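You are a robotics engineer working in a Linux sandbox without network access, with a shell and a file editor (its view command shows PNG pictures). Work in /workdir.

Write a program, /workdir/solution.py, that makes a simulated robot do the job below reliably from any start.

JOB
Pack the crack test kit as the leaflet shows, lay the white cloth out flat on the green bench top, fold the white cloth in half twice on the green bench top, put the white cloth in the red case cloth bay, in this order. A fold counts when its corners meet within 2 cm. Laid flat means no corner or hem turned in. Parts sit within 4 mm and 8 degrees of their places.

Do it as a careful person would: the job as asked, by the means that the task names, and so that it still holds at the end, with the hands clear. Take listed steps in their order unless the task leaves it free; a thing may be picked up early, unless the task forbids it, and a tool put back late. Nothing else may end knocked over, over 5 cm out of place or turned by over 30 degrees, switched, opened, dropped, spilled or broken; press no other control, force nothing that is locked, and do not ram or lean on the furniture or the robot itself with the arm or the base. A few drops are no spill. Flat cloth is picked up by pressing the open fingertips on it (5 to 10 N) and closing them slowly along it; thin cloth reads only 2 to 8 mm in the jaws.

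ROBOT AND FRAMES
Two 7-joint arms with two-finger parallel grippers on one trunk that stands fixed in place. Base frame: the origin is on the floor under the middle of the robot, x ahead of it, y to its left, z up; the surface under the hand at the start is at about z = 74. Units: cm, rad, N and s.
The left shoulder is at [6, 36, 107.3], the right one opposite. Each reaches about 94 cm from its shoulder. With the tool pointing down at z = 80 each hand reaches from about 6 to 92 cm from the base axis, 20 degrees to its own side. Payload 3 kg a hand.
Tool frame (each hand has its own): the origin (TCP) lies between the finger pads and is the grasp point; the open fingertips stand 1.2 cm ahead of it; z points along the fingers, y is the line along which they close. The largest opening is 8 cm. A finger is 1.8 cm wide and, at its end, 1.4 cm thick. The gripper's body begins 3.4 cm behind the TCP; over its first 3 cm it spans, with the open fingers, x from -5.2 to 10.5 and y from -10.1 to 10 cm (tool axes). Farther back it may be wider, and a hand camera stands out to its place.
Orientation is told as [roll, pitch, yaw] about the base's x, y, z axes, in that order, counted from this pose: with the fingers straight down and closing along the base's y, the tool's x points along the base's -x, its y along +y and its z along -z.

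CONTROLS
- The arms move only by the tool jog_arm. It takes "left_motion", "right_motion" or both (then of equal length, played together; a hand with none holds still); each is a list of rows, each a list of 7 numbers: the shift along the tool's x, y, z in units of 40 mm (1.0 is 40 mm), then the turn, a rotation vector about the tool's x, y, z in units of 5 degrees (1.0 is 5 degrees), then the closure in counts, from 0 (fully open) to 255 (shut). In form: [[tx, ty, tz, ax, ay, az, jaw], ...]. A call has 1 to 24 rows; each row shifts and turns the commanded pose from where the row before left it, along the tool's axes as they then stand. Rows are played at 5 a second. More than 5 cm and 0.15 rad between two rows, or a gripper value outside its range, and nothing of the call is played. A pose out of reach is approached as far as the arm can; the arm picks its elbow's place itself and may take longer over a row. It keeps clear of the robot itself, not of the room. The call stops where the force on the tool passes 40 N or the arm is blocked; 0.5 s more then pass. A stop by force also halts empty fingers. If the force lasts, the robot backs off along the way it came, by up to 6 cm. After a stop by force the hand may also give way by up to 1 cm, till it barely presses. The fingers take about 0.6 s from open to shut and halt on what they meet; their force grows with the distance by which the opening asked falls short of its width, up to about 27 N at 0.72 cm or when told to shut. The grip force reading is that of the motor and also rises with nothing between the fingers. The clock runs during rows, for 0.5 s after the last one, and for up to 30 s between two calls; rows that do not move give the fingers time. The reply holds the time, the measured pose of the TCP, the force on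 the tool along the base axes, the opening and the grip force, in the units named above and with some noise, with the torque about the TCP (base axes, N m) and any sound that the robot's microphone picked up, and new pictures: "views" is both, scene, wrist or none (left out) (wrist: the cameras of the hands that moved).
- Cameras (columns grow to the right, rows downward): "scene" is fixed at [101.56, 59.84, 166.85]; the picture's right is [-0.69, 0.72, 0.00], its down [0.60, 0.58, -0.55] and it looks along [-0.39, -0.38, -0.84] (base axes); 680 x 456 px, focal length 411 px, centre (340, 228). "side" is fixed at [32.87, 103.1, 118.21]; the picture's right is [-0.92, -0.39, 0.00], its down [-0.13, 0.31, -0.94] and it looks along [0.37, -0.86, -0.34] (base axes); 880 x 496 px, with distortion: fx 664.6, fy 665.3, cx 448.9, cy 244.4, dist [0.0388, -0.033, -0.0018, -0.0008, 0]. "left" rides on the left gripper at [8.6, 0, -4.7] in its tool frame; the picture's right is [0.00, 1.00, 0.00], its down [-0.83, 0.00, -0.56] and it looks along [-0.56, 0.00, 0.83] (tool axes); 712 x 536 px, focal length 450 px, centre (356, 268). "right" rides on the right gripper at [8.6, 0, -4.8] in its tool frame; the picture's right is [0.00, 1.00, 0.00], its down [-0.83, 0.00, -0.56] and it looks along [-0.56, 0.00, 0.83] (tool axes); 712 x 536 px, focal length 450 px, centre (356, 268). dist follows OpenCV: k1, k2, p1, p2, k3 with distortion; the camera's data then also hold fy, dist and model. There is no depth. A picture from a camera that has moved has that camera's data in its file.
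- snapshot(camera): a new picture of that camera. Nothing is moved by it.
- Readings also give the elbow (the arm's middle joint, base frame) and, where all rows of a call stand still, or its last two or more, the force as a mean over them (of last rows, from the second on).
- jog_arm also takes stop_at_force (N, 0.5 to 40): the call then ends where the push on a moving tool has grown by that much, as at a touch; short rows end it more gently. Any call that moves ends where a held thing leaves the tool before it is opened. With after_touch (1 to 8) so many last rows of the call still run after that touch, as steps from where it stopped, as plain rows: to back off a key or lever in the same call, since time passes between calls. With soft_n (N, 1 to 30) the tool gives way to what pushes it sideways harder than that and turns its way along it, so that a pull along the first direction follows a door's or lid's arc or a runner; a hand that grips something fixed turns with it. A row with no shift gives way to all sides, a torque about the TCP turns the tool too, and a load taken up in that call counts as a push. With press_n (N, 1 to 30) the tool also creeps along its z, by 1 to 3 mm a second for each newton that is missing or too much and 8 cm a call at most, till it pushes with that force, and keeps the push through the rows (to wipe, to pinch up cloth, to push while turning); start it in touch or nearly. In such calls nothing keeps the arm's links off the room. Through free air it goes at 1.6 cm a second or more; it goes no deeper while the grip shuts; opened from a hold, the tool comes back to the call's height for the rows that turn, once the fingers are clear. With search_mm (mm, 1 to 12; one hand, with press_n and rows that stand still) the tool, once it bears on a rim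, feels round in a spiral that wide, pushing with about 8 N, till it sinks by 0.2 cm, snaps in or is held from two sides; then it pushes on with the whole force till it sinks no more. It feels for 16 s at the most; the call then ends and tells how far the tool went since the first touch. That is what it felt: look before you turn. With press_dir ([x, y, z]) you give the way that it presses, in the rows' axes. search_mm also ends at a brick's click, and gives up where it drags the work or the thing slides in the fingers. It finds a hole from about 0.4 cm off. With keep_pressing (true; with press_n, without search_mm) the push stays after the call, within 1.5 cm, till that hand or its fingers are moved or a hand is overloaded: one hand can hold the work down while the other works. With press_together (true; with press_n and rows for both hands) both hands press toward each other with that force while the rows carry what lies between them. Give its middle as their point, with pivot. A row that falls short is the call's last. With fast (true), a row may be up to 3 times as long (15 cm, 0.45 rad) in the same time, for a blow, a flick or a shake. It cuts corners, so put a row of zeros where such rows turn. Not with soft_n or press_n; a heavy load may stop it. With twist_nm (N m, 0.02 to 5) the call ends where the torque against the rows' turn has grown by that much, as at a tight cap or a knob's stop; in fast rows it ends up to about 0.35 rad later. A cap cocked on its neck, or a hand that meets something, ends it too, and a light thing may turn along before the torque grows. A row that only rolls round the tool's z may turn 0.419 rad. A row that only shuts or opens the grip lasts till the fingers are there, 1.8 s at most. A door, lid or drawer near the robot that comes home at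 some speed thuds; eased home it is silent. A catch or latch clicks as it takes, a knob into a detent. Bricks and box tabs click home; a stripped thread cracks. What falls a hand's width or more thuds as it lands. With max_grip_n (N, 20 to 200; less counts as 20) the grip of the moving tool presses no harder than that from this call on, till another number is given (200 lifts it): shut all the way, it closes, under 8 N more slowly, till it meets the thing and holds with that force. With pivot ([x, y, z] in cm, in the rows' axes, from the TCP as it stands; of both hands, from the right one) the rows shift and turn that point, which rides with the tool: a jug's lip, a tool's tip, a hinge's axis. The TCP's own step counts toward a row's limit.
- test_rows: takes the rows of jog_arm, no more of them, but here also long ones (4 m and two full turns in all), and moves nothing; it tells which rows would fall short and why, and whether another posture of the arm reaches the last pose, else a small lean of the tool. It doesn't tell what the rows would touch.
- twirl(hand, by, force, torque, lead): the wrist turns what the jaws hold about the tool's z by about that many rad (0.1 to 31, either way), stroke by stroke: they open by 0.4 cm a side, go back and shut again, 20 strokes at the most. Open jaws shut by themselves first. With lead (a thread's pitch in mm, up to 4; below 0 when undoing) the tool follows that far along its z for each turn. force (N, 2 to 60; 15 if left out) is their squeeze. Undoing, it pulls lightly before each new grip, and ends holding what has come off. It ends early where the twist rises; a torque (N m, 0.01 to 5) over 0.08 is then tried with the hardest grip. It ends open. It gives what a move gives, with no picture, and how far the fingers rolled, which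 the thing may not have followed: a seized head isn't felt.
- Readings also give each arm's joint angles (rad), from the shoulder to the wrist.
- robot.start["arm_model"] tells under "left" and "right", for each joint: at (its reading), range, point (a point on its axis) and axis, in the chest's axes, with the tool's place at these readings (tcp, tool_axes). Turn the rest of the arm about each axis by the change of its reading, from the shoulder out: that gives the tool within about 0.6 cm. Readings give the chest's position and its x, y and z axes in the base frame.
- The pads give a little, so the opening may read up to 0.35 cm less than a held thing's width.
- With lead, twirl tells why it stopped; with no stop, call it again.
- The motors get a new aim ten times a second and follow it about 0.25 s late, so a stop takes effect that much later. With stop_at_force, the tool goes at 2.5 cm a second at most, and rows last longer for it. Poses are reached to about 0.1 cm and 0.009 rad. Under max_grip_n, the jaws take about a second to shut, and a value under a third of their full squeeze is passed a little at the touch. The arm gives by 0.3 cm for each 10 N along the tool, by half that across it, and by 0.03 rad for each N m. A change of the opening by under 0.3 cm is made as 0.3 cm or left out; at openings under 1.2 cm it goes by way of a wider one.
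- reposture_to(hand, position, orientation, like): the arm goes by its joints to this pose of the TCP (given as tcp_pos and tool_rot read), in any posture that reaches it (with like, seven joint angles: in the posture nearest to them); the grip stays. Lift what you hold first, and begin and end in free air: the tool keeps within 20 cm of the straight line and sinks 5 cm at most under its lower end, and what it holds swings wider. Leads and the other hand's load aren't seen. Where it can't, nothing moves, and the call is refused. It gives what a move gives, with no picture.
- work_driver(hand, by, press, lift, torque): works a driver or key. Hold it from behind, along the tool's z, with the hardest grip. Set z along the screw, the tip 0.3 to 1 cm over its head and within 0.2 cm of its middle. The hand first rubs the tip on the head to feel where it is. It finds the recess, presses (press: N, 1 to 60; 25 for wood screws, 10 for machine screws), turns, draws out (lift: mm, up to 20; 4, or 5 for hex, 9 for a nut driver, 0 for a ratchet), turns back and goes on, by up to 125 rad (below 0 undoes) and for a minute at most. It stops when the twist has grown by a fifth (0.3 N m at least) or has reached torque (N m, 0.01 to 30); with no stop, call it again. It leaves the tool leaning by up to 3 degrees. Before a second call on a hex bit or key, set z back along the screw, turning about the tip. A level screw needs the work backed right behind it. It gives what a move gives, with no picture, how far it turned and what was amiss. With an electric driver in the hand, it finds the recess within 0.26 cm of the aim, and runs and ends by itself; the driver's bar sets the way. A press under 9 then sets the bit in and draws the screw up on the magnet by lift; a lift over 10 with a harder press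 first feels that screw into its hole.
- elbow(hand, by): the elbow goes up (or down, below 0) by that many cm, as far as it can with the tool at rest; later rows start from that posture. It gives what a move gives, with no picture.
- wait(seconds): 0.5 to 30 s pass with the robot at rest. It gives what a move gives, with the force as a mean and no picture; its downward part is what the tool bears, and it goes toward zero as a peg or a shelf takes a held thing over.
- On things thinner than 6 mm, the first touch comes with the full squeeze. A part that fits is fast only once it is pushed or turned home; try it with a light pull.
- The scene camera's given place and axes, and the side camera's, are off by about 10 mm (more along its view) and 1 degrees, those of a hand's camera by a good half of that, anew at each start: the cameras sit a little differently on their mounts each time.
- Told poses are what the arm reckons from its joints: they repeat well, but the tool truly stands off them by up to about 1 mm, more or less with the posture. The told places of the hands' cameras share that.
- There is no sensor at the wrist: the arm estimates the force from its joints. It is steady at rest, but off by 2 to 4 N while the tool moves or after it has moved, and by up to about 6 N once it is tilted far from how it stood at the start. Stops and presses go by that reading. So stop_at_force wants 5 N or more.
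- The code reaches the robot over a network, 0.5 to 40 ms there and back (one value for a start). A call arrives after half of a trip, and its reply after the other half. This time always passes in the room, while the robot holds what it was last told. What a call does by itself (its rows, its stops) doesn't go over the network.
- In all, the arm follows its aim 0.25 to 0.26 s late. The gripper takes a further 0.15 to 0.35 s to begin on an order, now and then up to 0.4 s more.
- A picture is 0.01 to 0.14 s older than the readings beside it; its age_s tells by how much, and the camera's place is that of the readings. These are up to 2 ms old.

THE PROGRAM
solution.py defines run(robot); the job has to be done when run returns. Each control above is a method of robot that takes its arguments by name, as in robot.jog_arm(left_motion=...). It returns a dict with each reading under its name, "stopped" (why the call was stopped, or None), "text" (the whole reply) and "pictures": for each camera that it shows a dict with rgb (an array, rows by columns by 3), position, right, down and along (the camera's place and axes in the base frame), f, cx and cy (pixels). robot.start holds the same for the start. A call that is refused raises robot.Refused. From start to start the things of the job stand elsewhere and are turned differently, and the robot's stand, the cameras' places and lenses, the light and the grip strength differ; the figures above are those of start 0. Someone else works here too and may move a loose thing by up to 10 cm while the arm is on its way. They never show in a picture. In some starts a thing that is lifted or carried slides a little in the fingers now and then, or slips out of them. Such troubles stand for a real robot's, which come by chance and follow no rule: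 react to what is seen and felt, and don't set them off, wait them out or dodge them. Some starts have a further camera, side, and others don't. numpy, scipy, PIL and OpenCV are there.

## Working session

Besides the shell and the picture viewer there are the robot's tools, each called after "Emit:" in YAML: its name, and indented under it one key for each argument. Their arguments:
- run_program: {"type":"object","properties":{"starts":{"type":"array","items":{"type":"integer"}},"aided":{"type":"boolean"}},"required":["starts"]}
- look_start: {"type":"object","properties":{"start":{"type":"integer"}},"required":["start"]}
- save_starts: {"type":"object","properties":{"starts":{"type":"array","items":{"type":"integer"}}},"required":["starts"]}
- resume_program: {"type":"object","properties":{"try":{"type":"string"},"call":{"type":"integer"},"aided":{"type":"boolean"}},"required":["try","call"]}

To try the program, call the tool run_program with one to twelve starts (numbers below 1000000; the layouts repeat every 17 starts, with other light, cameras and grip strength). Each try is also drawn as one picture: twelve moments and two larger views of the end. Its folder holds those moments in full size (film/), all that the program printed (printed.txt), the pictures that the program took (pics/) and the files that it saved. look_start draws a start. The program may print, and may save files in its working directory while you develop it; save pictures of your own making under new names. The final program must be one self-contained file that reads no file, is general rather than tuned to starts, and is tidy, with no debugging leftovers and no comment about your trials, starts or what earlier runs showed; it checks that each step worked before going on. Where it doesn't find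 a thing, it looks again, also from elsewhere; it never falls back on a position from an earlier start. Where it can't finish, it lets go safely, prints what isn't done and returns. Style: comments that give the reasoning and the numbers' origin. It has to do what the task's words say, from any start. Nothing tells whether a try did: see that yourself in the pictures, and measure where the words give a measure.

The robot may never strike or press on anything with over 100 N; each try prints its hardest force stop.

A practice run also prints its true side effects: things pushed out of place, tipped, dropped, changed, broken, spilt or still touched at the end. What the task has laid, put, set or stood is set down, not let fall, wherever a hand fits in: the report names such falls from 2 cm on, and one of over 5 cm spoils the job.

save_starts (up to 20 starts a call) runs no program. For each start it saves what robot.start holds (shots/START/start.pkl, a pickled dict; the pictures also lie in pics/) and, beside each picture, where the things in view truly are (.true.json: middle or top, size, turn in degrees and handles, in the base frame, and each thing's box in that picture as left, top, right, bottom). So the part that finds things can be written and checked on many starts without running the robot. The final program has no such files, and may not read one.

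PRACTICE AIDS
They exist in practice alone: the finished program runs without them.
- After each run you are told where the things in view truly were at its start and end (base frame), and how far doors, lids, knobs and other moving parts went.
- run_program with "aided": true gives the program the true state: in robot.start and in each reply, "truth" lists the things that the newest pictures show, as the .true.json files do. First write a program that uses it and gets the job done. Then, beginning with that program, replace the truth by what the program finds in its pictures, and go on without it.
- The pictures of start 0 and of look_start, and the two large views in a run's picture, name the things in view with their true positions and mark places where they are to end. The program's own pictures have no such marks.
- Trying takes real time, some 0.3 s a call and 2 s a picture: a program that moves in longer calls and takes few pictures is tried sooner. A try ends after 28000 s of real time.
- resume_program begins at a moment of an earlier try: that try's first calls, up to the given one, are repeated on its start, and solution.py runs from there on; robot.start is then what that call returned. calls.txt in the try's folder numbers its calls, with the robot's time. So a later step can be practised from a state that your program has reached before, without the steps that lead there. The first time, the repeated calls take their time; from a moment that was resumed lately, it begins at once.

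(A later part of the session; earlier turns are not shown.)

```bash
cd /workdir && cat dev/m3_vision.py dev/m4_things.py
```

```text
# ---------------------------------------------------------------- pictures

# Colours as ranges of (red - green, blue - green, brightness), in logarithms and counted from the
# bench top in the same picture, which takes out the light's and the camera's cast.
ANY = (-9.0, 9.0)
COLOURS = {"bench": ((-0.16, 0.12), (-0.14, 0.11), (-0.85, 0.5)),
           "red": ((0.75, 9.0), (-0.2, 9.0), ANY),
           "blue": ((-9.0, 0.4), (0.36, 9.0), ANY),
           "yellow": (ANY, (-9.0, -0.6), ANY),
           "wood": ((0.33, 0.8), (-0.55, -0.04), (-0.8, 0.7)),
           "white": ((0.13, 0.45), (0.0, 0.36), (-0.2, 9.0)),
           "dark": ((0.05, 0.5), (-0.05, 0.45), (-9.0, -0.2))}
# How the logarithms of red, green and blue change from any background to a thing of that colour.
HINTS = {"red": (1, -1, 0), "blue": (-1, 0, 1), "yellow": (0.5, 0.5, -1), "wood": (1, 0, -1), "white": (0.7, 0, 0.3),
         "dark": (-0.2, -0.6, -0.2), None: (0, 0, 0)}


class Camera:
    """What is learnt about a hand's camera: how it sits off its told place (shift and turn, in its
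    own axes), and the colour in which it sees the bench."""

    def __init__(self):
        self.mount = np.zeros(6)
        self.bench = None


class View:
    """One picture, with the pose of the hand that took it."""

    def __init__(self, picture, camera, hand_pose):
        self.picture, self.camera, self.hand_pose = picture, camera, hand_pose
        self.sharp = cv2.GaussianBlur(picture["rgb"].astype(np.float32), (0, 0), 0.7)
        red, green, blue = np.moveaxis(np.log(cv2.GaussianBlur(self.sharp, (0, 0), 0.9) + 4), -1, 0)
        tones = np.stack([red - green, blue - green, (red + green + blue) / 3], -1)
        greenish = (tones[..., 0] < -0.08) & (tones[..., 1] < 0.02) & (tones[..., 1] > -0.6)
        if greenish.mean() > 0.08 or camera.bench is None:
            camera.bench = np.median(tones[greenish] if greenish.any() else tones[0], axis=0)
        self.tones = tones - camera.bench
        self.maps = {"free": self._beside_fingers()}

    def _beside_fingers(self):
        free = np.zeros(self.sharp.shape[:2], np.uint8)
        free[3:-3, 3:-3] = 1
        pose = self.hand_pose
        for finger in finger_points(pose.gap).reshape(2, 2, -1, 3).swapaxes(0, 1):
            corners = self.project(pose.p + finger.reshape(-1, 3) @ pose.axes.T)
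            hull = cv2.convexHull(np.clip(corners, -3000, 3000).astype(np.int32))
            cv2.fillConvexPoly(free, hull, 0)
            cv2.polylines(free, [hull], True, 0, 50)
        return free.astype(np.float32)

    def frame(self, mount=None):
        mount = self.camera.mount if mount is None else mount
        axes = np.array([self.picture[name] for name in ("right", "down", "along")]).T
        return self.picture["position"] + axes @ mount[:3], axes @ Rotation.from_rotvec(mount[3:]).as_matrix()

    @property
    def eye(self):
        return self.frame()[0]

    def project(self, points, mount=None):
        eye, axes = self.frame(mount)
        local = (points - eye) @ axes
        centre = np.array([self.picture["cx"], self.picture["cy"]]) - 0.5
        return self.picture["f"] * local[..., :2] / np.maximum(local[..., 2:], 0.1) + centre

    def map(self, colour):
        """How far each pixel has that colour, from 0 to 1."""
        if colour not in self.maps:
            low, high = np.array(COLOURS[colour], np.float32).T
            inside = np.minimum(self.tones - low, high - self.tones) / np.float32([0.08, 0.08, 0.2])
            self.maps[colour] = np.clip(inside.min(-1) + 0.5, 0, 1) * self.maps["free"]
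        return self.maps[colour]

    def read(self, pixels, colour):
        column, row = (np.clip(np.rint(pixels[..., i]), 0, self.sharp.shape[1 - i] - 1).astype(int) for i in (0, 1))
        return self.map(colour)[row, column]

    def snap(self, edges, reach, mount=None):
        """For the points of a model's edges, the picture's edges within reach cm across them.
        Returns their pixels, the normals, which points are in view and which have found an edge."""
        pixels = self.project(edges.points, mount)
        normals = unit(self.project(edges.points + 0.01 * edges.tangents, mount) - pixels)[:, ::-1] * [-1, 1]
        normals *= np.where(dot(normals, self.project(edges.inside, mount) - pixels) < 0, -1, 1)[:, None]
        reach = np.clip(reach * self.picture["f"] / np.linalg.norm(edges.points - self.eye, axis=1), 1.5, 30.0)[:, None]
        offsets = np.arange(-reach.max() - 2.5, reach.max() + 2.51, 0.25)
        line = np.clip(pixels[:, None] + normals[:, None] * offsets[:, None], -9, 9999).astype(np.float32)
        profile = cv2.remap(self.sharp, line[..., 0], line[..., 1], cv2.INTER_CUBIC, borderMode=cv2.BORDER_REPLICATE)
        slope, offsets = np.linalg.norm(profile[:, 9:-5] - profile[:, 5:-9], axis=2), offsets[8:-8]
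        before, here, after = slope[:, :-2], slope[:, 1:-1], slope[:, 2:]
        step = np.log((np.maximum(profile[:, 16:], 0) + 4) / (np.maximum(profile[:, :-16], 0) + 4))
        fitting = (dot(step, edges.hints[:, None]) > 0.08) | ~edges.hints.any(1)[:, None]
        # A slope of 4 grey levels a pixel stands out of the grain; of two edges the nearer is preferred.
        merit = fitting * (here > 4) * (here >= np.maximum(before, after)) * np.sqrt(here) * np.maximum(1.3 - (offsets / reach) ** 2, 0)
        best = np.arange(len(pixels)), merit.argmax(1)
        shift = offsets[best[1]] + 0.125 * (before - after)[best] / np.minimum((before - 2 * here + after)[best], -1e-3)
        in_view = self.read(pixels, "free") > 0
        return pixels + normals * shift[:, None], normals, in_view, in_view & (merit[best] > 0)


@dataclass(frozen=True)
class Edges:
    """Points on a model's edges with the way the edge runs, a point on the thing's side of it,
    how the colour changes toward that side (see HINTS), and whether the edge shows at all."""
    points: np.ndarray
    tangents: np.ndarray
    inside: np.ndarray
    hints: np.ndarray
    shown: np.ndarray

    @staticmethod
    def of(curves):
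        """From a list of (points, tangents, inside, colour, shown)."""
        rows = [np.broadcast_arrays(points, tangents, inside, HINTS[colour], shown) for points, tangents, inside, colour, shown in curves]
        *vectors, shown = (np.vstack(column) for column in zip(*rows))
        return Edges(*vectors, shown[:, 0])

    def placed(self, origin, axes):
        return replace(self, points=origin + self.points @ axes.T, tangents=self.tangents @ axes.T, inside=origin + self.inside @ axes.T)


def behind(parts, points, eye):
    """Which points the parts hide from the eye."""
    hidden = np.zeros(len(points), bool)
    for part in parts:
        rays, to_balls = unit(points - eye), part.balls - eye
        depth = rays @ to_balls.T
        near = dot(to_balls, to_balls) - depth ** 2 < (part.kind.radius + 0.3) ** 2
        hidden |= (near & (depth < np.linalg.norm(points - eye, axis=1)[:, None] + 1)).any(1)
    return hidden


def agreement(views, spots):
    """For many candidate places at once, how far groups of spots have their colours, over all views.
    spots(eye) gives [(colour, points), ...] with the points as candidates x spots x 3."""
    hits = seen = 0
    for view in views:
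        groups = [(colour, view.project(points)) for colour, points in spots(view.eye)]
        hits = hits + np.array([view.read(pixels, colour).mean(-1) for colour, pixels in groups])
        seen = seen + np.array([view.read(pixels, "free").mean(-1) for _, pixels in groups])
    return hits / np.maximum(seen, 0.5)


def fit_edges(views, model, spread, reaches, screens=(), mount=lambda x: None):
    """Fits the corrections x of a thing, model(x), to the pictures. spread is how far each may be off
    (0 fixes it), reaches how far edges are sought in each round, screens are parts that may hide it.
    Returns x and the support: the share of its edges in view that lie on an edge of the picture."""
    spread = np.array(spread, float)
    x = np.zeros(len(spread))
    for reach in reaches:
        found, expected = [], 0
        for view in views:
            own = model(x * spread).own_edges(view.eye)
            edges = own.placed(*model(x * spread).frame)
            pixels, normals, in_view, hit = view.snap(edges, reach, mount(x * spread))
            shown = edges.shown & ~behind(screens, edges.points, view.eye)
            found.append((view, own.points[hit & shown], pixels[hit & shown], normals[hit & shown]))
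            expected += (in_view & shown).sum()

        def misses(x):
            origin, axes = model(x * spread).frame
            return np.concatenate([dot(view.project(origin + points @ axes.T, mount(x * spread)) - pixels, normals)
                                   for view, points, pixels, normals in found])

        x = least_squares(lambda x: np.r_[misses(x), x], x, loss="cauchy", f_scale=max(0.7, 8 * reach), max_nfev=15).x
    return x * spread, (np.abs(misses(x)) < 1.8).sum() / max(expected, 20)


# ---------------------------------------------------------------- the kit

@dataclass(frozen=True)
class Kind:
    """A part as it stands. Sections are (from height, to height, radius, colour), the main one first;
    the brush is a block whose half width stands in for the radius. depth is how far below its top
    the TCP goes, and mark the radius of a round button or lens on that top."""
    name: str
    sections: tuple
    depth: float
    mark: float = 0.0
    half_length: float = 0.0

    @property
    def height(self):
        return max(section[1] for section in self.sections)

    @property
    def radius(self):
        return max(section[2] for section in self.sections)

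    @property
    def width(self):
        """Between the fingers, which hold the top section."""
        return 2 * max(self.sections, key=lambda section: section[1])[2]


# In the leaflet's order. The sizes here and in Case were measured in the hand cameras' pictures.
KINDS = [Kind(colour + " can", ((0.72, 11.0, 2.6, colour), (11.67, 14.9, 2.42, colour)), 2.4) for colour in ("blue", "red", "white")]
KINDS += [Kind("torch", ((3.55, 11.07, 1.19, "yellow"), (0.0, 2.4, 1.57, "dark")), 2.4, mark=0.58),
          Kind("magnifier", ((2.15, 4.55, 1.49, "dark"), (0.0, 1.3, 1.81, "dark")), 1.15, mark=1.16),
          Kind("brush", ((1.95, 3.97, 1.26, "wood"),), 1.7, half_length=3.9)]


def circle(radius, z, angles):
    c, s = np.cos(angles), np.sin(angles)
    return np.c_[radius * c, radius * s, z + 0 * c], np.c_[-s, c, 0 * c]


def rectangle(half_x, half_y, z, count=12):
    corners = np.array([[1, 1, 1], [-1, 1, 1], [-1, -1, 1], [1, -1, 1]]) * [half_x, half_y, z]
    sides = np.roll(corners, -1, 0) - corners
    points = corners[:, None] + np.linspace(0.12, 0.88, count)[:, None] * sides[:, None]
    return points.reshape(-1, 3), np.repeat(unit(sides), count, 0)


def round_outline(kind, eye):
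    """The outline of each section of a turned part, in the part's frame: two sides and two half rims."""
    bearing, distance = math.atan2(eye[1], eye[0]), math.hypot(eye[0], eye[1])
    curves = [(*circle(kind.mark, kind.height, np.arange(24) * math.pi / 12), UP, None, kind.mark > 0 and eye[2] > kind.height + 4)]
    for low, high, radius, colour in kind.sections:
        side, beside = math.acos(min(radius / max(distance, 0.1), 1)), distance > radius + 0.3
        middle, fan = UP * (low + high) / 2, np.linspace(-0.93, 0.93, 21)
        for z, faces_eye in ((low, eye[2] < low), (high, eye[2] > high)):
            outer = z in (0, kind.height)
            if faces_eye:
                curves.append((*circle(radius, z, bearing + math.pi + (math.pi - side) * fan), middle, colour, outer))
            else:
                curves.append((*circle(radius, z, bearing + side * fan), middle, colour, beside and (outer or colour != "dark")))
        heights = np.linspace(low + 0.15, high - 0.15, 7 + 4 * round((high - low) / 3))
        for angle in (bearing - side, bearing + side):
            curves.append((circle(radius, heights, angle + 0 * heights)[0], UP, middle, colour, beside))
    return curves


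def block_outline(kind, eye):
    """The outline of the brush's block: the edges between a face turned to the eye and one turned away."""
    low, high, half_width, colour = kind.sections[0]
    middle, half = UP * (low + high) / 2, np.array([kind.half_length, half_width, (high - low) / 2])
    curves = []
    for along, direction in enumerate(np.eye(3)):
        for signs in lattice([-1, 1], [-1, 1]):
            corner = np.insert(signs, along, 0)
            steps = np.linspace(-0.85, 0.85, (19, 9, 7)[along])[:, None] * direction
            curves.append((middle + (corner + steps) * half, direction, middle, colour, (corner * (eye - middle) > half).sum() == 1))
    return curves


@dataclass(frozen=True)
class Part:
    """A part somewhere: the middle of its foot, its own axes (z from the foot to the top), and how
    deep it is sunk in a pocket."""
    kind: Kind
    foot: np.ndarray
    axes: np.ndarray
    sunk: float = 0.0

    @property
    def yaw(self):
        return math.atan2(self.axes[1, 0], self.axes[0, 0])

    @property
    def upright(self):
        return self.axes[2, 2] > 0.9

    @property
    def balls(self):
        """Centres of balls of the part's radius that fill it."""
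        kind = self.kind
        ends = max(kind.half_length - 1, 0)
        local = lattice(np.linspace(-ends, ends, 1 + int(2 * ends)), [0], np.linspace(1, kind.height - 1, int(kind.height)))
        return self.foot + local @ self.axes.T

    @property
    def column(self):
        kind = self.kind
        if self.upright:
            half = (kind.half_length, kind.radius) if kind.half_length else (0.0, 0.0)
            return Column(self.foot[:2], self.foot[2] + kind.height, half, 0.0 if kind.half_length else kind.radius, self.yaw)
        middle, size, angle = cv2.minAreaRect(self.balls[:, :2].astype(np.float32))
        return Column(np.array(middle), self.balls[:, 2].max() + kind.radius, tuple(np.array(size) / 2), kind.radius, math.radians(angle))

    def corrected(self, x):
        return replace(self, foot=self.foot + x[:3], axes=Rotation.from_rotvec(x[3:]).as_matrix() @ self.axes)

    @property
    def frame(self):
        return self.foot, self.axes

    def own_edges(self, eye):
        edges = Edges.of((block_outline if self.kind.half_length else round_outline)(self.kind, (eye - self.foot) @ self.axes))
        return replace(edges, shown=edges.shown & (edges.points[:, 2] >= self.sunk))

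    def fitted(self, views, spread=(0.5, 0.5, 0, 0, 0, 0.15), screens=(), reaches=(0.5, 0.25, 0.1)):
        """The part where the pictures show it, and their support. By default it stays on its footing."""
        x, support = fit_edges(views, self.corrected, spread, reaches, screens)
        return self.corrected(x), support


def part_spots(kind, feet, axes, eye):
    """Spots on a part, by section, and spots 0.7 cm outside its outline, for many placings of it."""
    if kind.half_length:
        local = [("wood", lattice([-3.4, -1.2, 1.2, 3.4], [-0.8, 0.8], [2.5, 3.6])),
                 ("bench", np.vstack([lattice([-5.0, 5.0], [-0.6, 0.6], [3.0]), lattice([-3.0, 0.0, 3.0], [-2.4, 2.4], [3.0])]))]
    else:
        # A turned part is taken in axes whose x points away from the eye.
        along, sight = axes[..., 2], feet - eye
        away = unit(sight - dot(sight, along)[:, None] * along) * np.where(dot(sight, along) < 0, 1, -1)[:, None]
        axes = np.stack([away, np.cross(along, away), along], -1)
        local = [(colour, lattice([0], [-0.6 * radius, 0, 0.6 * radius], np.linspace(low + 0.4, high - 0.3, 4)))
                 for low, high, radius, colour in kind.sections]
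        outside = [lattice([0], [-radius - 0.7, radius + 0.7], [low, high]) for low, high, radius, _ in kind.sections]
        outside += [circle(kind.width / 2 + 0.7, kind.height + 0.3, np.array([-0.7, 0, 0.7]))[0],
                    circle(-kind.radius - 0.7, -0.3, np.array([-0.7, 0, 0.7]))[0]]
        local.append(("bench", np.vstack(outside)))
    return [(colour, feet[:, None] + points @ axes.transpose(0, 2, 1)) for colour, points in local]


def search_part(kind, views, places, attitudes, others):
    """The best supported placing of a part with its main section over one of the places (points on
    the surface that bears it). attitudes are (axes, height of that section's middle)."""
    low, high, _, colour = kind.sections[0]
    feet, all_axes = [], []
    for height in {height for _, height in attitudes}:
        middles = places + UP * height
        middles = middles[agreement(views, lambda eye: [(colour, middles[:, None])])[0] > 0.3]
        for other in others:
            middles = middles[other.column.distance(middles * [1, 1, 0]) > 1.0]
        for axes in [axes for axes, its_height in attitudes if its_height == height]:
            feet.append(middles - axes[:, 2] * (low + high) / 2)
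            all_axes.append(np.broadcast_to(axes, (len(middles), 3, 3)))
    feet, all_axes = np.concatenate(feet), np.concatenate(all_axes)
    scores = np.zeros(len(feet))
    for first in range(0, len(feet), 20000):
        some = slice(first, first + 20000)
        *inside, outside = agreement(views, lambda eye: part_spots(kind, feet[some], all_axes[some], eye))
        scores[some] = np.mean(inside, axis=0) * (0.25 + 0.75 * outside)
    found = [(None, 0.0)]
    while len(found) < 4 and scores.max(initial=0) > 0.3:
        best = scores.argmax()
        part, support = Part(kind, feet[best], all_axes[best]).fitted(views, screens=others)
        found.append((part, math.sqrt(support * scores[best])))
        scores[np.linalg.norm(feet - feet[best], axis=1) < 1.5] = 0
    return max(found, key=lambda option: option[1])


def standing(kind):
    low, high, *_ = kind.sections[0]
    return [(turn_z(yaw), (low + high) / 2) for yaw in np.arange(0, math.pi, 0.17 if kind.half_length else 4)]


def lying(kind):
    """On its side, the top toward any heading. A part with a wide foot rests with the top a little low."""
    sag = 0.0 if kind.radius - kind.width / 2 < 0.25 else math.atan2(kind.radius - kind.width / 2, kind.height - kind.sections[1][1])
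    on_side = Rotation.from_rotvec([-math.pi / 2 - sag, 0, 0]).as_matrix()
    return [(turn_z(yaw) @ on_side, (kind.radius + kind.sections[0][2]) / 2) for yaw in np.arange(0, 2 * math.pi, 0.13)]


@dataclass(frozen=True)
class Case:
    """The case, with the can pockets along its far wall and the small pockets along its right wall."""
    middle: np.ndarray
    yaw: float

    FLOOR, CAN_FOAM, LOW_FOAM, WALL = 74.4, 78.0, 76.4, 78.8
    CAN_POCKETS = [(12.0, -8.55), (12.0, 0.95), (12.0, 10.45)]
    TAGS = [(8.16, y) for _, y in CAN_POCKETS]
    SMALL_POCKETS = {"torch": (4.2, -11.37), "magnifier": (-2.0, -11.37), "brush": (-10.79, -11.37)}
    BAY, BAY_HALF = (-4.5, 3.85), (11.7, 11.35)

    def xy(self, local):
        return self.middle + np.asarray(local) @ turn_z(self.yaw)[:2, :2].T

    def corrected(self, x):
        return Case(self.middle + x[:2], self.yaw + x[2])

    @property
    def columns(self):
        boxes = [((side * 16.35, 0), self.WALL, (0.15, 15.5)) for side in (-1, 1)]
        boxes += [((0, side * 15.35), self.WALL, (16.5, 0.15)) for side in (-1, 1)]
        boxes += [((11.8, 0), self.CAN_FOAM, (4.6, 15.3)), ((-4.6, -11.4), self.LOW_FOAM, (11.7, 3.9))]
        return [Column(self.xy(middle), top, half, 0.0, self.yaw) for middle, top, half in boxes]

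    @property
    def footprint(self):
        return Column(self.middle, self.WALL, (16.5, 15.5), 0.0, self.yaw)

    @property
    def frame(self):
        return at(self.middle, 0), turn_z(self.yaw)

    def own_edges(self, eye):
        """The rims of the pockets and the borders of the tags."""
        around = np.linspace(0, 2 * math.pi, 40, endpoint=False)
        shapes = [circle(2.7, self.CAN_FOAM, around)] * 3 + [rectangle(0.575, 2.225, self.CAN_FOAM, 8)] * 3
        shapes += [circle(1.7, self.LOW_FOAM, around), circle(1.95, self.LOW_FOAM, around), rectangle(4.1, 1.4, self.LOW_FOAM)]
        middles = self.CAN_POCKETS + self.TAGS + list(self.SMALL_POCKETS.values())
        return Edges.of([(points + at(xy, 0), tangents, at(xy, points[0, 2]), None, True) for (points, tangents), xy in zip(shapes, middles)])

    def fitted(self, views, screens=(), reaches=(0.4, 0.2, 0.1)):
        x, support = fit_edges(views, self.corrected, (0.3, 0.3, 0.01), reaches, screens)
        return self.corrected(x), support


def search_flat(views, groups, middles, yaws):
    """The best place and turn of a thing, given by groups of coloured spots in its own frame.
    The score is the least of the groups' agreements, with their mean to break ties."""
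    best = []
    for yaw in yaws:
        shares = agreement(views, lambda eye: [(colour, np.c_[middles, 0 * middles[:, 0]][:, None] + points @ turn_z(yaw).T)
                                               for colour, points in groups])
        scores = (shares.min(0) + shares.mean(0)) / 2
        best.append((middles[scores.argmax()], yaw, scores.max()))
    return max(best, key=lambda option: option[2])


def search_case(views, near=None):
    """By the red bay, the foam on two sides of it, the bench around it and the red top of the wall."""
    groups = [("red", lattice([-13, -5, 5.5], [-5, 4, 12], [Case.FLOOR])),
              ("dark", np.vstack([lattice([8.5, 15], [-13.5, -3.8, 5.7, 14], [Case.CAN_FOAM]),
                                  lattice([-14, -6, 1], [-14.2, -8.5], [Case.LOW_FOAM])])),
              ("bench", rectangle(18.3, 17.3, 76.5, 5)[0])]
    if near is None:
        near = Case(*search_flat(views, groups, lattice(np.arange(30, 90, 1.5), np.arange(-10, 70, 1.5)), np.arange(-0.6, 0.61, 0.1))[:2])
    groups.append(("red", rectangle(16.35, 15.35, Case.WALL, 8)[0]))
    middles = near.middle + lattice(np.arange(-3, 3.1, 0.25), np.arange(-3, 3.1, 0.25))
    found = Case(*search_flat(views, groups, middles, near.yaw + np.arange(-0.1, 0.11, 0.02))[:2])
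    return found.fitted(views, reaches=(0.8, 0.5, 0.3, 0.2))


def calibrate(views, case, case_spread, screens):
    """Fits the camera's mount, and the case's place as far as case_spread lets it. Views from several
    headings tell the two apart. It begins from where each view alone shows the case."""
    camera, spread = views[0].camera, np.r_[case_spread, [0.5] * 3, [0.01] * 3]
    points = case.own_edges(None).points
    seen = [(view, view.project(origin + points @ axes.T)) for view in views for origin, axes in [search_case([view], case)[0].frame]]

    def misses(x):
        origin, axes = case.corrected(x * spread).frame
        return np.concatenate([(view.project(origin + points @ axes.T, camera.mount + (x * spread)[3:]) - pixels).ravel() / 20
                               for view, pixels in seen] + [x])

    x = least_squares(misses, np.zeros(9), loss="soft_l1", f_scale=0.2).x * spread
    case, mount = case.corrected(x), camera.mount + x[3:]
    x, support = fit_edges(views, case.corrected, spread, (0.6, 0.4, 0.25, 0.15, 0.1), screens, mount=lambda x: mount + x[3:])
    if support > 0.6:
        camera.mount = mount + x[3:]
    return case.corrected(x), support


def search_leaflet(views, case):
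    """The leaflet's board (42 cm wide, 26.5 high, leaning back 13.5 cm) as a stair of obstacles.
    It is found by the white margin along its foot and its right side, from the corner between them."""
    foot, slope = lattice([0.0], np.linspace(0.7, 30, 10), [BENCH_Z]), np.array([13.5, 0, 26.5])
    side = at((0, 0), BENCH_Z) + np.linspace(0.03, 0.4, 6)[:, None] * slope
    groups = [("white", foot + 0.02 * slope), ("bench", foot - [0.6, 0, 0]), ("white", side + [0, 0.5, 0]), ("bench", side - [0, 0.7, 0])]
    corners = case.middle + lattice(np.arange(8, 35, 0.4), np.arange(-38, 5, 0.4))
    corner, yaw, score = search_flat(views, groups, corners, np.arange(-0.24, 0.25, 0.03))
    steps = [Column(corner + turn_z(yaw)[:2, :2] @ [9.65 + 1.35 * i, 21], BENCH_Z + 5.3 * (i + 1), (9.65 - 1.35 * i, 21), 0.0, yaw)
             for i in range(5)]
    return steps, score


def search_near_edge(views, case):
    """The x at which the green begins, on the robot's side of the case."""
    xs, ys = np.arange(10, case.middle[0] - 16, 0.1), case.middle[1] + np.arange(-70, 25, 2.0)
    line = lattice(xs, ys, [BENCH_Z]).reshape(len(xs), -1, 3)
    on, off = agreement(views, lambda eye: [("bench", line + [0.25, 0, 0]), ("bench", line - [0.25, 0, 0])])
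    return xs[np.argmax(ndimage.uniform_filter1d(on - off, 5))], (on - off).max()
```

```bash
cd /workdir && cat dev/m5_place.py dev/m6_pack.py
```

```text
# ---------------------------------------------------------------- the workplace

PARKED = {"left": Pose(np.array([36.0, 52.0, 110.0])), "right": Pose(np.array([36.0, -52.0, 110.0]))}
# Where the hand camera looks, from the case's middle, and with which heading.
CASE_VIEWS = [((4, -2), 1.2), ((4, -2), -0.2), ((4, -4), -1.6), ((10, -6), -3.0)]
PART_VIEWS = [((15, -32), -3.3), ((-8, -32), -3.1), ((0, -32), -1.5)]
FURTHER_VIEWS = [[((0, -5), -1.0), ((12, -22), -0.3), ((-5, -48), -1.0)], [((18, -45), -0.6), ((-5, 20), 0.0), ((-8, -25), 0.3)]]
FOUND = 0.5


class Workplace:
    """The robot, and what it has seen of the bench."""

    def __init__(self, robot):
        self.robot, self.arms = robot, Arms(robot)
        self.cameras = {hand: Camera() for hand in HANDS}
        self.case, self.near_edge, self.pockets = None, None, {}
        self.parts, self.overview = {}, []
        self.leaflet = []
        # Until the parts are found, anything as tall as a can may stand anywhere.
        self.unknown = [Column(np.array([65.0, 0.0]), BENCH_Z + 15.5, (45.0, 80.0))]

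    def obstacles(self, without=None):
        parts = [part.column for name, part in self.parts.items() if name != without]
        return parts + self.leaflet + self.unknown + (self.case.columns if self.case else [])

    def travel(self, hand, goal, load=None, without=None, margin=3.0):
        """Takes a hand to a pose through free air. Returns why it stopped, or None."""
        return self.arms.move(hand, *route(hand, self.arms.aim[hand], goal, self.obstacles(without), load, margin), turn=0.145)

    def park(self, hand):
        if np.linalg.norm(self.arms.aim[hand].p - PARKED[hand].p) > 3:
            self.travel(hand, PARKED[hand])

    def go(self, hand, goal):
        """The same for an empty hand that works alone; the other one makes way first."""
        self.park(HANDS[hand == "left"])
        return self.travel(hand, goal)

    def look(self, hand):
        picture = self.robot.snapshot(camera=hand)["pictures"][hand]
        return View(picture, self.cameras[hand], self.arms.measured(hand).but(gap=self.arms.width(hand)))

    def look_at(self, hand, xy, distance, yaw):
        poses = [looking(hand, xy, distance + farther, yaw) for farther in (0, 4, 8, 12)]
        self.go(hand, poses[np.argmax(np.minimum(Postures(hand, poses).clearance(self.obstacles()), 3.0))])
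        return self.look(hand)

    def find_case(self):
        """Finds the case, and calibrates the left camera on it. Returns the views."""
        for xy in [(50, 26), (62, 26), (50, 10), (50, 42), (55, -5)]:
            views = [self.look_at("left", xy, 48, 0.0)]
            case, support = search_case(views)
            if support > 0.35:
                views += [self.look_at("left", case.xy(offset), 39, yaw) for offset, yaw in CASE_VIEWS]
                case, support = calibrate(views, case, (1.0, 1.0, 0.05), self.parts.values())
                if support > 0.6:
                    self.case = case
                    return views
        raise Unfinished("the case is not to be seen")

    def calibrate_right_camera(self):
        for distance in (44, 50):
            views = [self.look_at("right", self.case.xy((3, -5)), distance, yaw) for yaw in (0.4, 1.4)]
            if calibrate(views, self.case, (0, 0, 0), self.parts.values())[1] > 0.6:
                return

    def survey(self):
        """Finds everything but the cloth."""
        views = self.find_case()
        self.read_tags(views)
        self.leaflet = search_leaflet(views, self.case)[0]
        self.calibrate_right_camera()
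        self.find_parts(KINDS)
        self.leaflet, score = search_leaflet(views + self.overview, self.case)
        if score < FOUND:
            self.leaflet = [Column(self.case.xy((32, 4)), BENCH_Z + 26.5, (12.0, 30.0))]
        self.near_edge, score = search_near_edge(views + self.overview, self.case)
        if score < FOUND:
            raise Unfinished("the bench's near edge is not to be seen")

    def read_tags(self, views):
        """Each can belongs in the pocket that is tagged with its colour."""
        spots = np.array([at(self.case.xy(tag), Case.CAN_FOAM) for tag in Case.TAGS])[:, None] + lattice([0], [-1, 0, 1], [0])
        colours = ("blue", "red", "white")
        shares = agreement(views, lambda eye: [(colour, spots) for colour in colours])
        self.pockets = {colour + " can": Case.CAN_POCKETS[share.argmax()] for colour, share in zip(colours, shares)}
        if len(set(self.pockets.values())) < 3:
            raise Unfinished("the pockets' tags cannot be told apart")
        self.pockets.update(Case.SMALL_POCKETS)

    def home(self, kind):
        """The part as it is to sit in its pocket."""
        pocket = self.pockets[kind.name]
        rim = Case.CAN_FOAM if pocket in Case.CAN_POCKETS else Case.LOW_FOAM
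        return Part(kind, at(self.case.xy(pocket), Case.FLOOR), turn_z(self.case.yaw), rim - Case.FLOOR)

    def others(self, kind):
        return [part for name, part in self.parts.items() if name != kind.name]

    def resting_places(self):
        """Points, 0.4 cm apart, of the bench and of the case's floor and foam."""
        xy = self.case.middle + lattice(np.arange(-22, 41, 0.4), np.arange(-70, 36, 0.4))
        places = np.c_[xy, np.full(len(xy), BENCH_Z)]
        places[self.case.footprint.distance(places) < 0, 2] = Case.FLOOR
        for foam in self.case.columns[-2:]:
            places[foam.distance(places) < 0, 2] = foam.top
        return places

    def find_parts(self, kinds):
        """Finds these parts, standing on the bench at first, then lying too and from further places."""
        for kind in kinds:
            self.parts.pop(kind.name, None)
        self.overview, places = [], self.resting_places()
        for round_, spots in enumerate([PART_VIEWS] + FURTHER_VIEWS):
            self.overview += [self.look_at("left", self.case.xy(offset), 48, yaw) for offset, yaw in spots]
            for kind in kinds:
                if kind.name not in self.parts:
                    self._find_part(kind, places if round_ else places[places[:, 2] == BENCH_Z], round_ > 0)
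            if len(self.parts) == len(KINDS):
                self.unknown = []
                return
        raise Unfinished("not to be seen: " + ", ".join(kind.name for kind in kinds if kind.name not in self.parts))

    def _find_part(self, kind, places, thorough):
        others = self.others(kind)
        part, score = search_part(kind, self.overview, places, standing(kind), others)
        if score < 0.7 and thorough:
            part, score = max((part, score), search_part(kind, self.overview, places, lying(kind), others), key=lambda found: found[1])
        if score > (FOUND if thorough else 0.6):
            self.parts[kind.name] = part


# ---------------------------------------------------------------- packing

def grasps(w, hand, part, tilt, gap, yaws=None):
    """The usable hand poses on a part, with their cost. tilt is the fingers' tilt when the part stands."""
    kind = part.kind
    # The gripper's body begins 3.4 cm behind the TCP; the part's upper rim stays 0.3 cm short of it.
    depth = min(kind.depth, (3.1 - max(kind.width / 2, min(kind.half_length, 2.4)) * abs(math.sin(tilt))) / math.cos(tilt))
    p = part.foot + part.axes[:, 2] * (kind.height - depth)
    if not part.upright:
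        # A lying part is taken with the hand leaning over its top, so that a forward swing stands it up.
        yaws = math.atan2(part.axes[1, 2], part.axes[0, 2]) + 2 * math.pi * np.arange(-1, 2)
        tilt, p = max(tilt - math.pi / 2, -0.8), p + UP * max(1.75 - kind.width / 2, 0)
    elif kind.half_length:
        yaws = part.yaw + math.pi * np.arange(-2, 3)
    else:
        yaws = np.arange(-4.1, 4.1, 0.2)
    # In a pocket the fingertips stay above the foam.
    p[2] = max(p[2], part.foot[2] + part.sunk + 0.2 + FINGERTIP * math.cos(tilt) + 0.9 * abs(math.sin(tilt)))
    poses = [Pose(p, yaw, tilt, gap=gap) for yaw in yaws]
    postures = Postures(hand, poses)
    clearance = postures.clearance([other.column for other in w.others(kind)] + w.leaflet)
    usable = (postures.spare > 0) & (Postures(hand, [q.moved(UP * 12) for q in poses]).spare > 0)
    usable &= (postures.clearance(w.case.columns) > 0.1) & (clearance > 0.3)
    bearing = math.atan2(*(p - SHOULDER[hand])[1::-1])
    return [(3 * max(0, 2 - room) ** 2 + 0.3 * abs(q.yaw - bearing), q) for q, room, ok in zip(poses, clearance, usable) if ok]


def plan_transfer(w, hand, part, goal):
    """The cheapest (cost, pose to take the part, pose to put it at the goal), or None.
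    Tilt costs, since it lowers the wrist and the camera toward the other parts."""
    best = None
    # A squat part rights itself from a small lean, so it needs less than the whole quarter turn.
    stand_up = np.arange(0.55 if part.kind.height < 5 else 0.8, 1.3, 0.1)
    for tilt in sorted(np.arange(-3, 7) * 0.15, key=abs) if part.upright else stand_up:
        if best and 2 * abs(tilt) > best[0]:
            break
        takes, puts = grasps(w, hand, part, tilt, part.kind.width + 1.6), grasps(w, hand, goal, tilt, part.kind.width + 0.8)
        options = [(a + b + 0.3 * abs(take.yaw - put.yaw) + 2 * abs(tilt) + 0.3 * (tilt < 0), take, put) for a, take in takes for b, put in puts]
        best = min(options + ([best] if best else []), key=lambda option: option[0], default=None)
    return best


def free_spot(w, kind):
    """The part standing on bare bench beside the case, well away from the others."""
    spots = np.array([at(w.case.xy(xy), BENCH_Z) for xy in lattice(np.arange(-12, 13, 2.0), np.arange(-42, -23, 2.0))])
    around = np.vstack([circle(radius, 0, np.arange(12) * math.pi / 6)[0] for radius in (2, 4.5)])
    bare = agreement(w.overview, lambda eye: [("bench", spots[:, None] + around)])[0]
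    room = np.min([column.distance(spots) for column in w.obstacles(kind.name)], axis=0)
    merit = np.minimum(room, 12) + 30 * bare - 0.15 * np.linalg.norm(spots[:, :2] - w.case.xy((-2, -30)), axis=1)
    return Part(kind, spots[merit.argmax()], np.eye(3))


def carried_along(part, before, after):
    """The part after the frame (origin, axes) that holds it has moved."""
    turn = after[1] @ before[1].T
    return replace(part, foot=after[0] + turn @ (part.foot - before[0]), axes=turn @ part.axes, sunk=0.0)


def find_in_fingers(view, expected, gain):
    """The held part in the picture, and its support. It may have slid down or swung between the pads;
    that is believed only where the support is better by the given gain."""
    hand, fit = view.hand_pose, lambda part: part.fitted([view], (0.15, 0.15, 0.3, 0.01, 0.01, 0.03), reaches=(0.4, 0.2, 0.1))
    unmoved, support = fit(expected)
    if support < 0.85:
        guesses = [replace(expected, foot=expected.foot - UP * slide) for slide in (0.8, 1.5, 2.2, 2.9)]
        guesses += [carried_along(expected, (hand.p, np.eye(3)), (hand.p, Rotation.from_rotvec(swing * hand.axes[:, 1]).as_matrix()))
                    for swing in (-0.45, -0.3, -0.15, 0.15, 0.3, 0.45)]
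        moved, its_support = max(map(fit, guesses), key=lambda found: found[1])
        if its_support > support + gain:
            return moved, its_support
    return unmoved, support


def let_go(w, hand, gap):
    """Opens the fingers and draws them straight up."""
    w.arms.set_gap(hand, min(gap, 8.0))
    w.arms.move(hand, w.arms.aim[hand].moved(UP * 6), step=2)


def take(w, hand, part, grasp):
    """Takes the part, looking at it twice on the way down. Returns it as held and that view, or None."""
    arms, kind = w.arms, part.kind
    hover = grasp.moved(UP * 6).but(gap=8.0)
    if w.go(hand, hover):
        return None
    seen, support = part.fitted([w.look(hand)], screens=w.others(kind), reaches=(1.0, 0.5, 0.25, 0.1))
    if support < FOUND or np.linalg.norm(seen.foot - part.foot) > 1.3:
        return None
    w.parts[kind.name] = seen
    if kind.half_length or not part.upright:
        grasp = grasp.but(p=carried_along(replace(part, foot=grasp.p), part.frame, seen.frame).foot, yaw=grasp.yaw + wrap(seen.yaw - part.yaw))
    else:
        grasp = grasp.moved(seen.foot - part.foot)
    if arms.move(hand, grasp.moved(UP * 4.5), grasp, step=1.5, stop_at_force=8):
        arms.move(hand, hover)
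        return None
    again, support = seen.fitted([w.look(hand)], (0.3, 0.3, 0, 0, 0, 0), w.others(kind), (0.4, 0.2, 0.1))
    if support < 0.3 or np.linalg.norm(again.foot - seen.foot) > 0.6:
        arms.move(hand, hover)
        return None
    arms.set_gap(hand, 0.0)
    down = arms.measured(hand)
    if abs(arms.width(hand) - kind.width) < 0.5 and not arms.move(hand, grasp.but(gap=0.0).moved(UP * (3 + part.sunk)), step=1):
        view = w.look(hand)
        expected = carried_along(seen, (down.p, down.axes), (view.hand_pose.p, view.hand_pose.axes))
        held, support = find_in_fingers(view, expected, 0.1)
        if support > FOUND and (not part.upright or np.linalg.norm(held.foot - expected.foot) < 0.7):
            return held, view
    # It is not held as it should be: it goes back down before the fingers open.
    if arms.width(hand) > 1:
        arms.move(hand, grasp.but(gap=0.0), step=0.25, stop_at_force=6)
    let_go(w, hand, kind.width + 2.5)
    return None


def pose_for(held, hand_pose, foot, pose):
    """The pose, turned as given, that brings the held part's foot there."""
    return pose.but(p=foot - pose.axes @ hand_pose.axes.T @ (held.foot - hand_pose.p), gap=0.0)


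def lower_into(w, hand, held, hand_pose, goal, put):
    """Lowers the held part from above the goal. Returns whether it went down all the way."""
    arms = w.arms
    arms.move(hand, pose_for(held, hand_pose, goal.foot + UP * (goal.sunk + 0.5), put), step=1.2, stop_at_force=6)
    # The joints stick by about 0.1 cm, which is all the play a pocket has, so the readings close the loop.
    for _ in range(4):
        now = arms.measured(hand)
        error = at(pose_for(held, hand_pose, goal.foot, now).p - now.p, 0)
        if np.linalg.norm(error) < 0.06:
            break
        arms.move(hand, arms.aim[hand].moved(0.7 * error))
    # Down to the floor, or as far as the fingertips may go.
    seated = pose_for(held, hand_pose, goal.foot, put).p[2]
    lowest = max(seated - 0.3, put.p[2] - 0.1 if goal.sunk else 0.0)
    arms.move(hand, arms.aim[hand].at_height(lowest), step=0.25, stop_at_force=6)
    if goal.sunk and arms.measured(hand).p[2] > max(seated, lowest) + 0.4:
        pose = arms.aim[hand]
        arms.move(hand, pose, pose, press_n=10, search_mm=4, press_dir=[float(v) for v in pose.axes.T @ -UP])
    return not goal.sunk or arms.measured(hand).p[2] < max(seated, lowest) + 0.4


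def transfer(w, hand, part, goal, grasp, put):
    """Takes the part and sets it at the goal. Returns whether it is seen there afterwards."""
    arms, kind = w.arms, part.kind
    taken = take(w, hand, part, grasp)
    if not taken:
        return False
    held, view = taken
    for attempt in range(4):
        pose = view.hand_pose
        # The hand makes up for how the part leans or is turned in it.
        own = carried_along(held, (pose.p, pose.axes), (pose.p, put.axes))
        lean = math.atan2(own.axes[:2, 2] @ heading(put.yaw), own.axes[2, 2])
        put = put.but(tilt=put.tilt + lean * (abs(lean) > 0.03 and kind.height > 5),
                      yaw=put.yaw + wrap(goal.yaw - own.yaw, math.pi) * bool(kind.half_length))
        # 3 cm over the rim the pocket shows in front of the part, and a slide does no harm.
        over = pose_for(held, pose, goal.foot + UP * (goal.sunk + 3), put)
        corners = np.vstack([rectangle(max(kind.half_length, kind.radius), kind.radius, z, 3)[0] for z in (0, kind.height / 2)])
        load = (held.foot + corners @ held.axes.T - pose.p) @ pose.axes
        stopped = w.travel(hand, over, load, without=kind.name)
        if arms.width(hand) < 1:
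            let_go(w, hand, 8.0)
            return False
        if stopped:
            arms.move(hand, arms.aim[hand].moved(UP * 4))
        before, view = view, w.look(hand)
        held = carried_along(held, before.frame(), view.frame())
        seen, _ = find_in_fingers(view, held, 0.15)
        shifted = np.linalg.norm(seen.foot - held.foot) > 0.9
        if shifted:
            held = seen
        if stopped or shifted:
            continue
        if goal.sunk:
            case, support = w.case.fitted([view], w.others(kind) + [held])
            if support > 0.7:
                goal = replace(goal, foot=at(case.xy(w.pockets[kind.name]), Case.FLOOR))
        if lower_into(w, hand, held, view.hand_pose, goal, put):
            let_go(w, hand, kind.width + 0.8)
            w.parts[kind.name] = goal
            return is_at(w, goal, [w.look(hand)])
    raise Unfinished(f"the {kind.name} does not go into its place")


def is_at(w, goal, views):
    seen, support = goal.fitted(views, (0.2, 0.2, 0.3, 0, 0, 0.05), w.others(goal.kind), (0.4, 0.2, 0.1))
    return support > 0.4 and np.linalg.norm(seen.foot - goal.foot) < (0.6 if goal.sunk else 1.2)


def pack_part(w, kind, loose):
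    for _ in range(7):
        part, goal, hand = w.parts[kind.name], w.home(kind), "left"
        plan = plan_transfer(w, hand, part, goal) if part.upright else None
        if not plan or plan[0] > 5:
            # From an awkward place, or lying, it is first stood where the left hand can take it well.
            spot = free_spot(w, kind)
            relays = [(plan_transfer(w, either, part, spot), either) for either in HANDS]
            relays = [(relay[0], relay, either) for relay, either in relays if relay and (not plan or relay[0] < plan[0] - 2)]
            if relays and (not part.upright or np.linalg.norm(spot.foot - part.foot) > 4):
                (_, plan, hand), goal = min(relays, key=lambda relay: relay[0]), spot
        if not plan:
            raise Unfinished(f"no hand can get at the {kind.name}")
        done = transfer(w, hand, part, goal, *plan[1:])
        if not done and goal.sunk:
            done = is_at(w, goal, [w.look_at("left", goal.foot[:2], 32, yaw) for yaw in (-0.3, -1.6)])
        if done and goal.sunk:
            w.parts[kind.name] = goal
            return
        if not done:
            w.unknown = [Column(np.array([65.0, 0.0]), BENCH_Z + 15.5, (45.0, 80.0))]
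            w.find_parts(loose)
    raise Unfinished(f"the {kind.name} is not in its pocket")


def pack(w):
    for index, kind in enumerate(KINDS):
        loose = KINDS[index:]
        if index:
            # Someone may have moved a part meanwhile.
            middle = np.mean([w.parts[each.name].foot[:2] for each in loose], axis=0)
            view = w.look_at("left", middle, 46, -1.3)
            if any(is_gone(w, w.parts[each.name], view) for each in loose):
                w.find_parts(loose)
        pack_part(w, kind, loose)


def is_gone(w, part, view):
    """Whether the picture shows bare bench where the part should be."""
    low, high, *_ = part.kind.sections[0]
    spots = part.foot + np.outer(np.linspace(low + 0.5, high - 0.5, 5), part.axes[:, 2])
    return view.read(view.project(spots), "bench").mean() > 0.5
```

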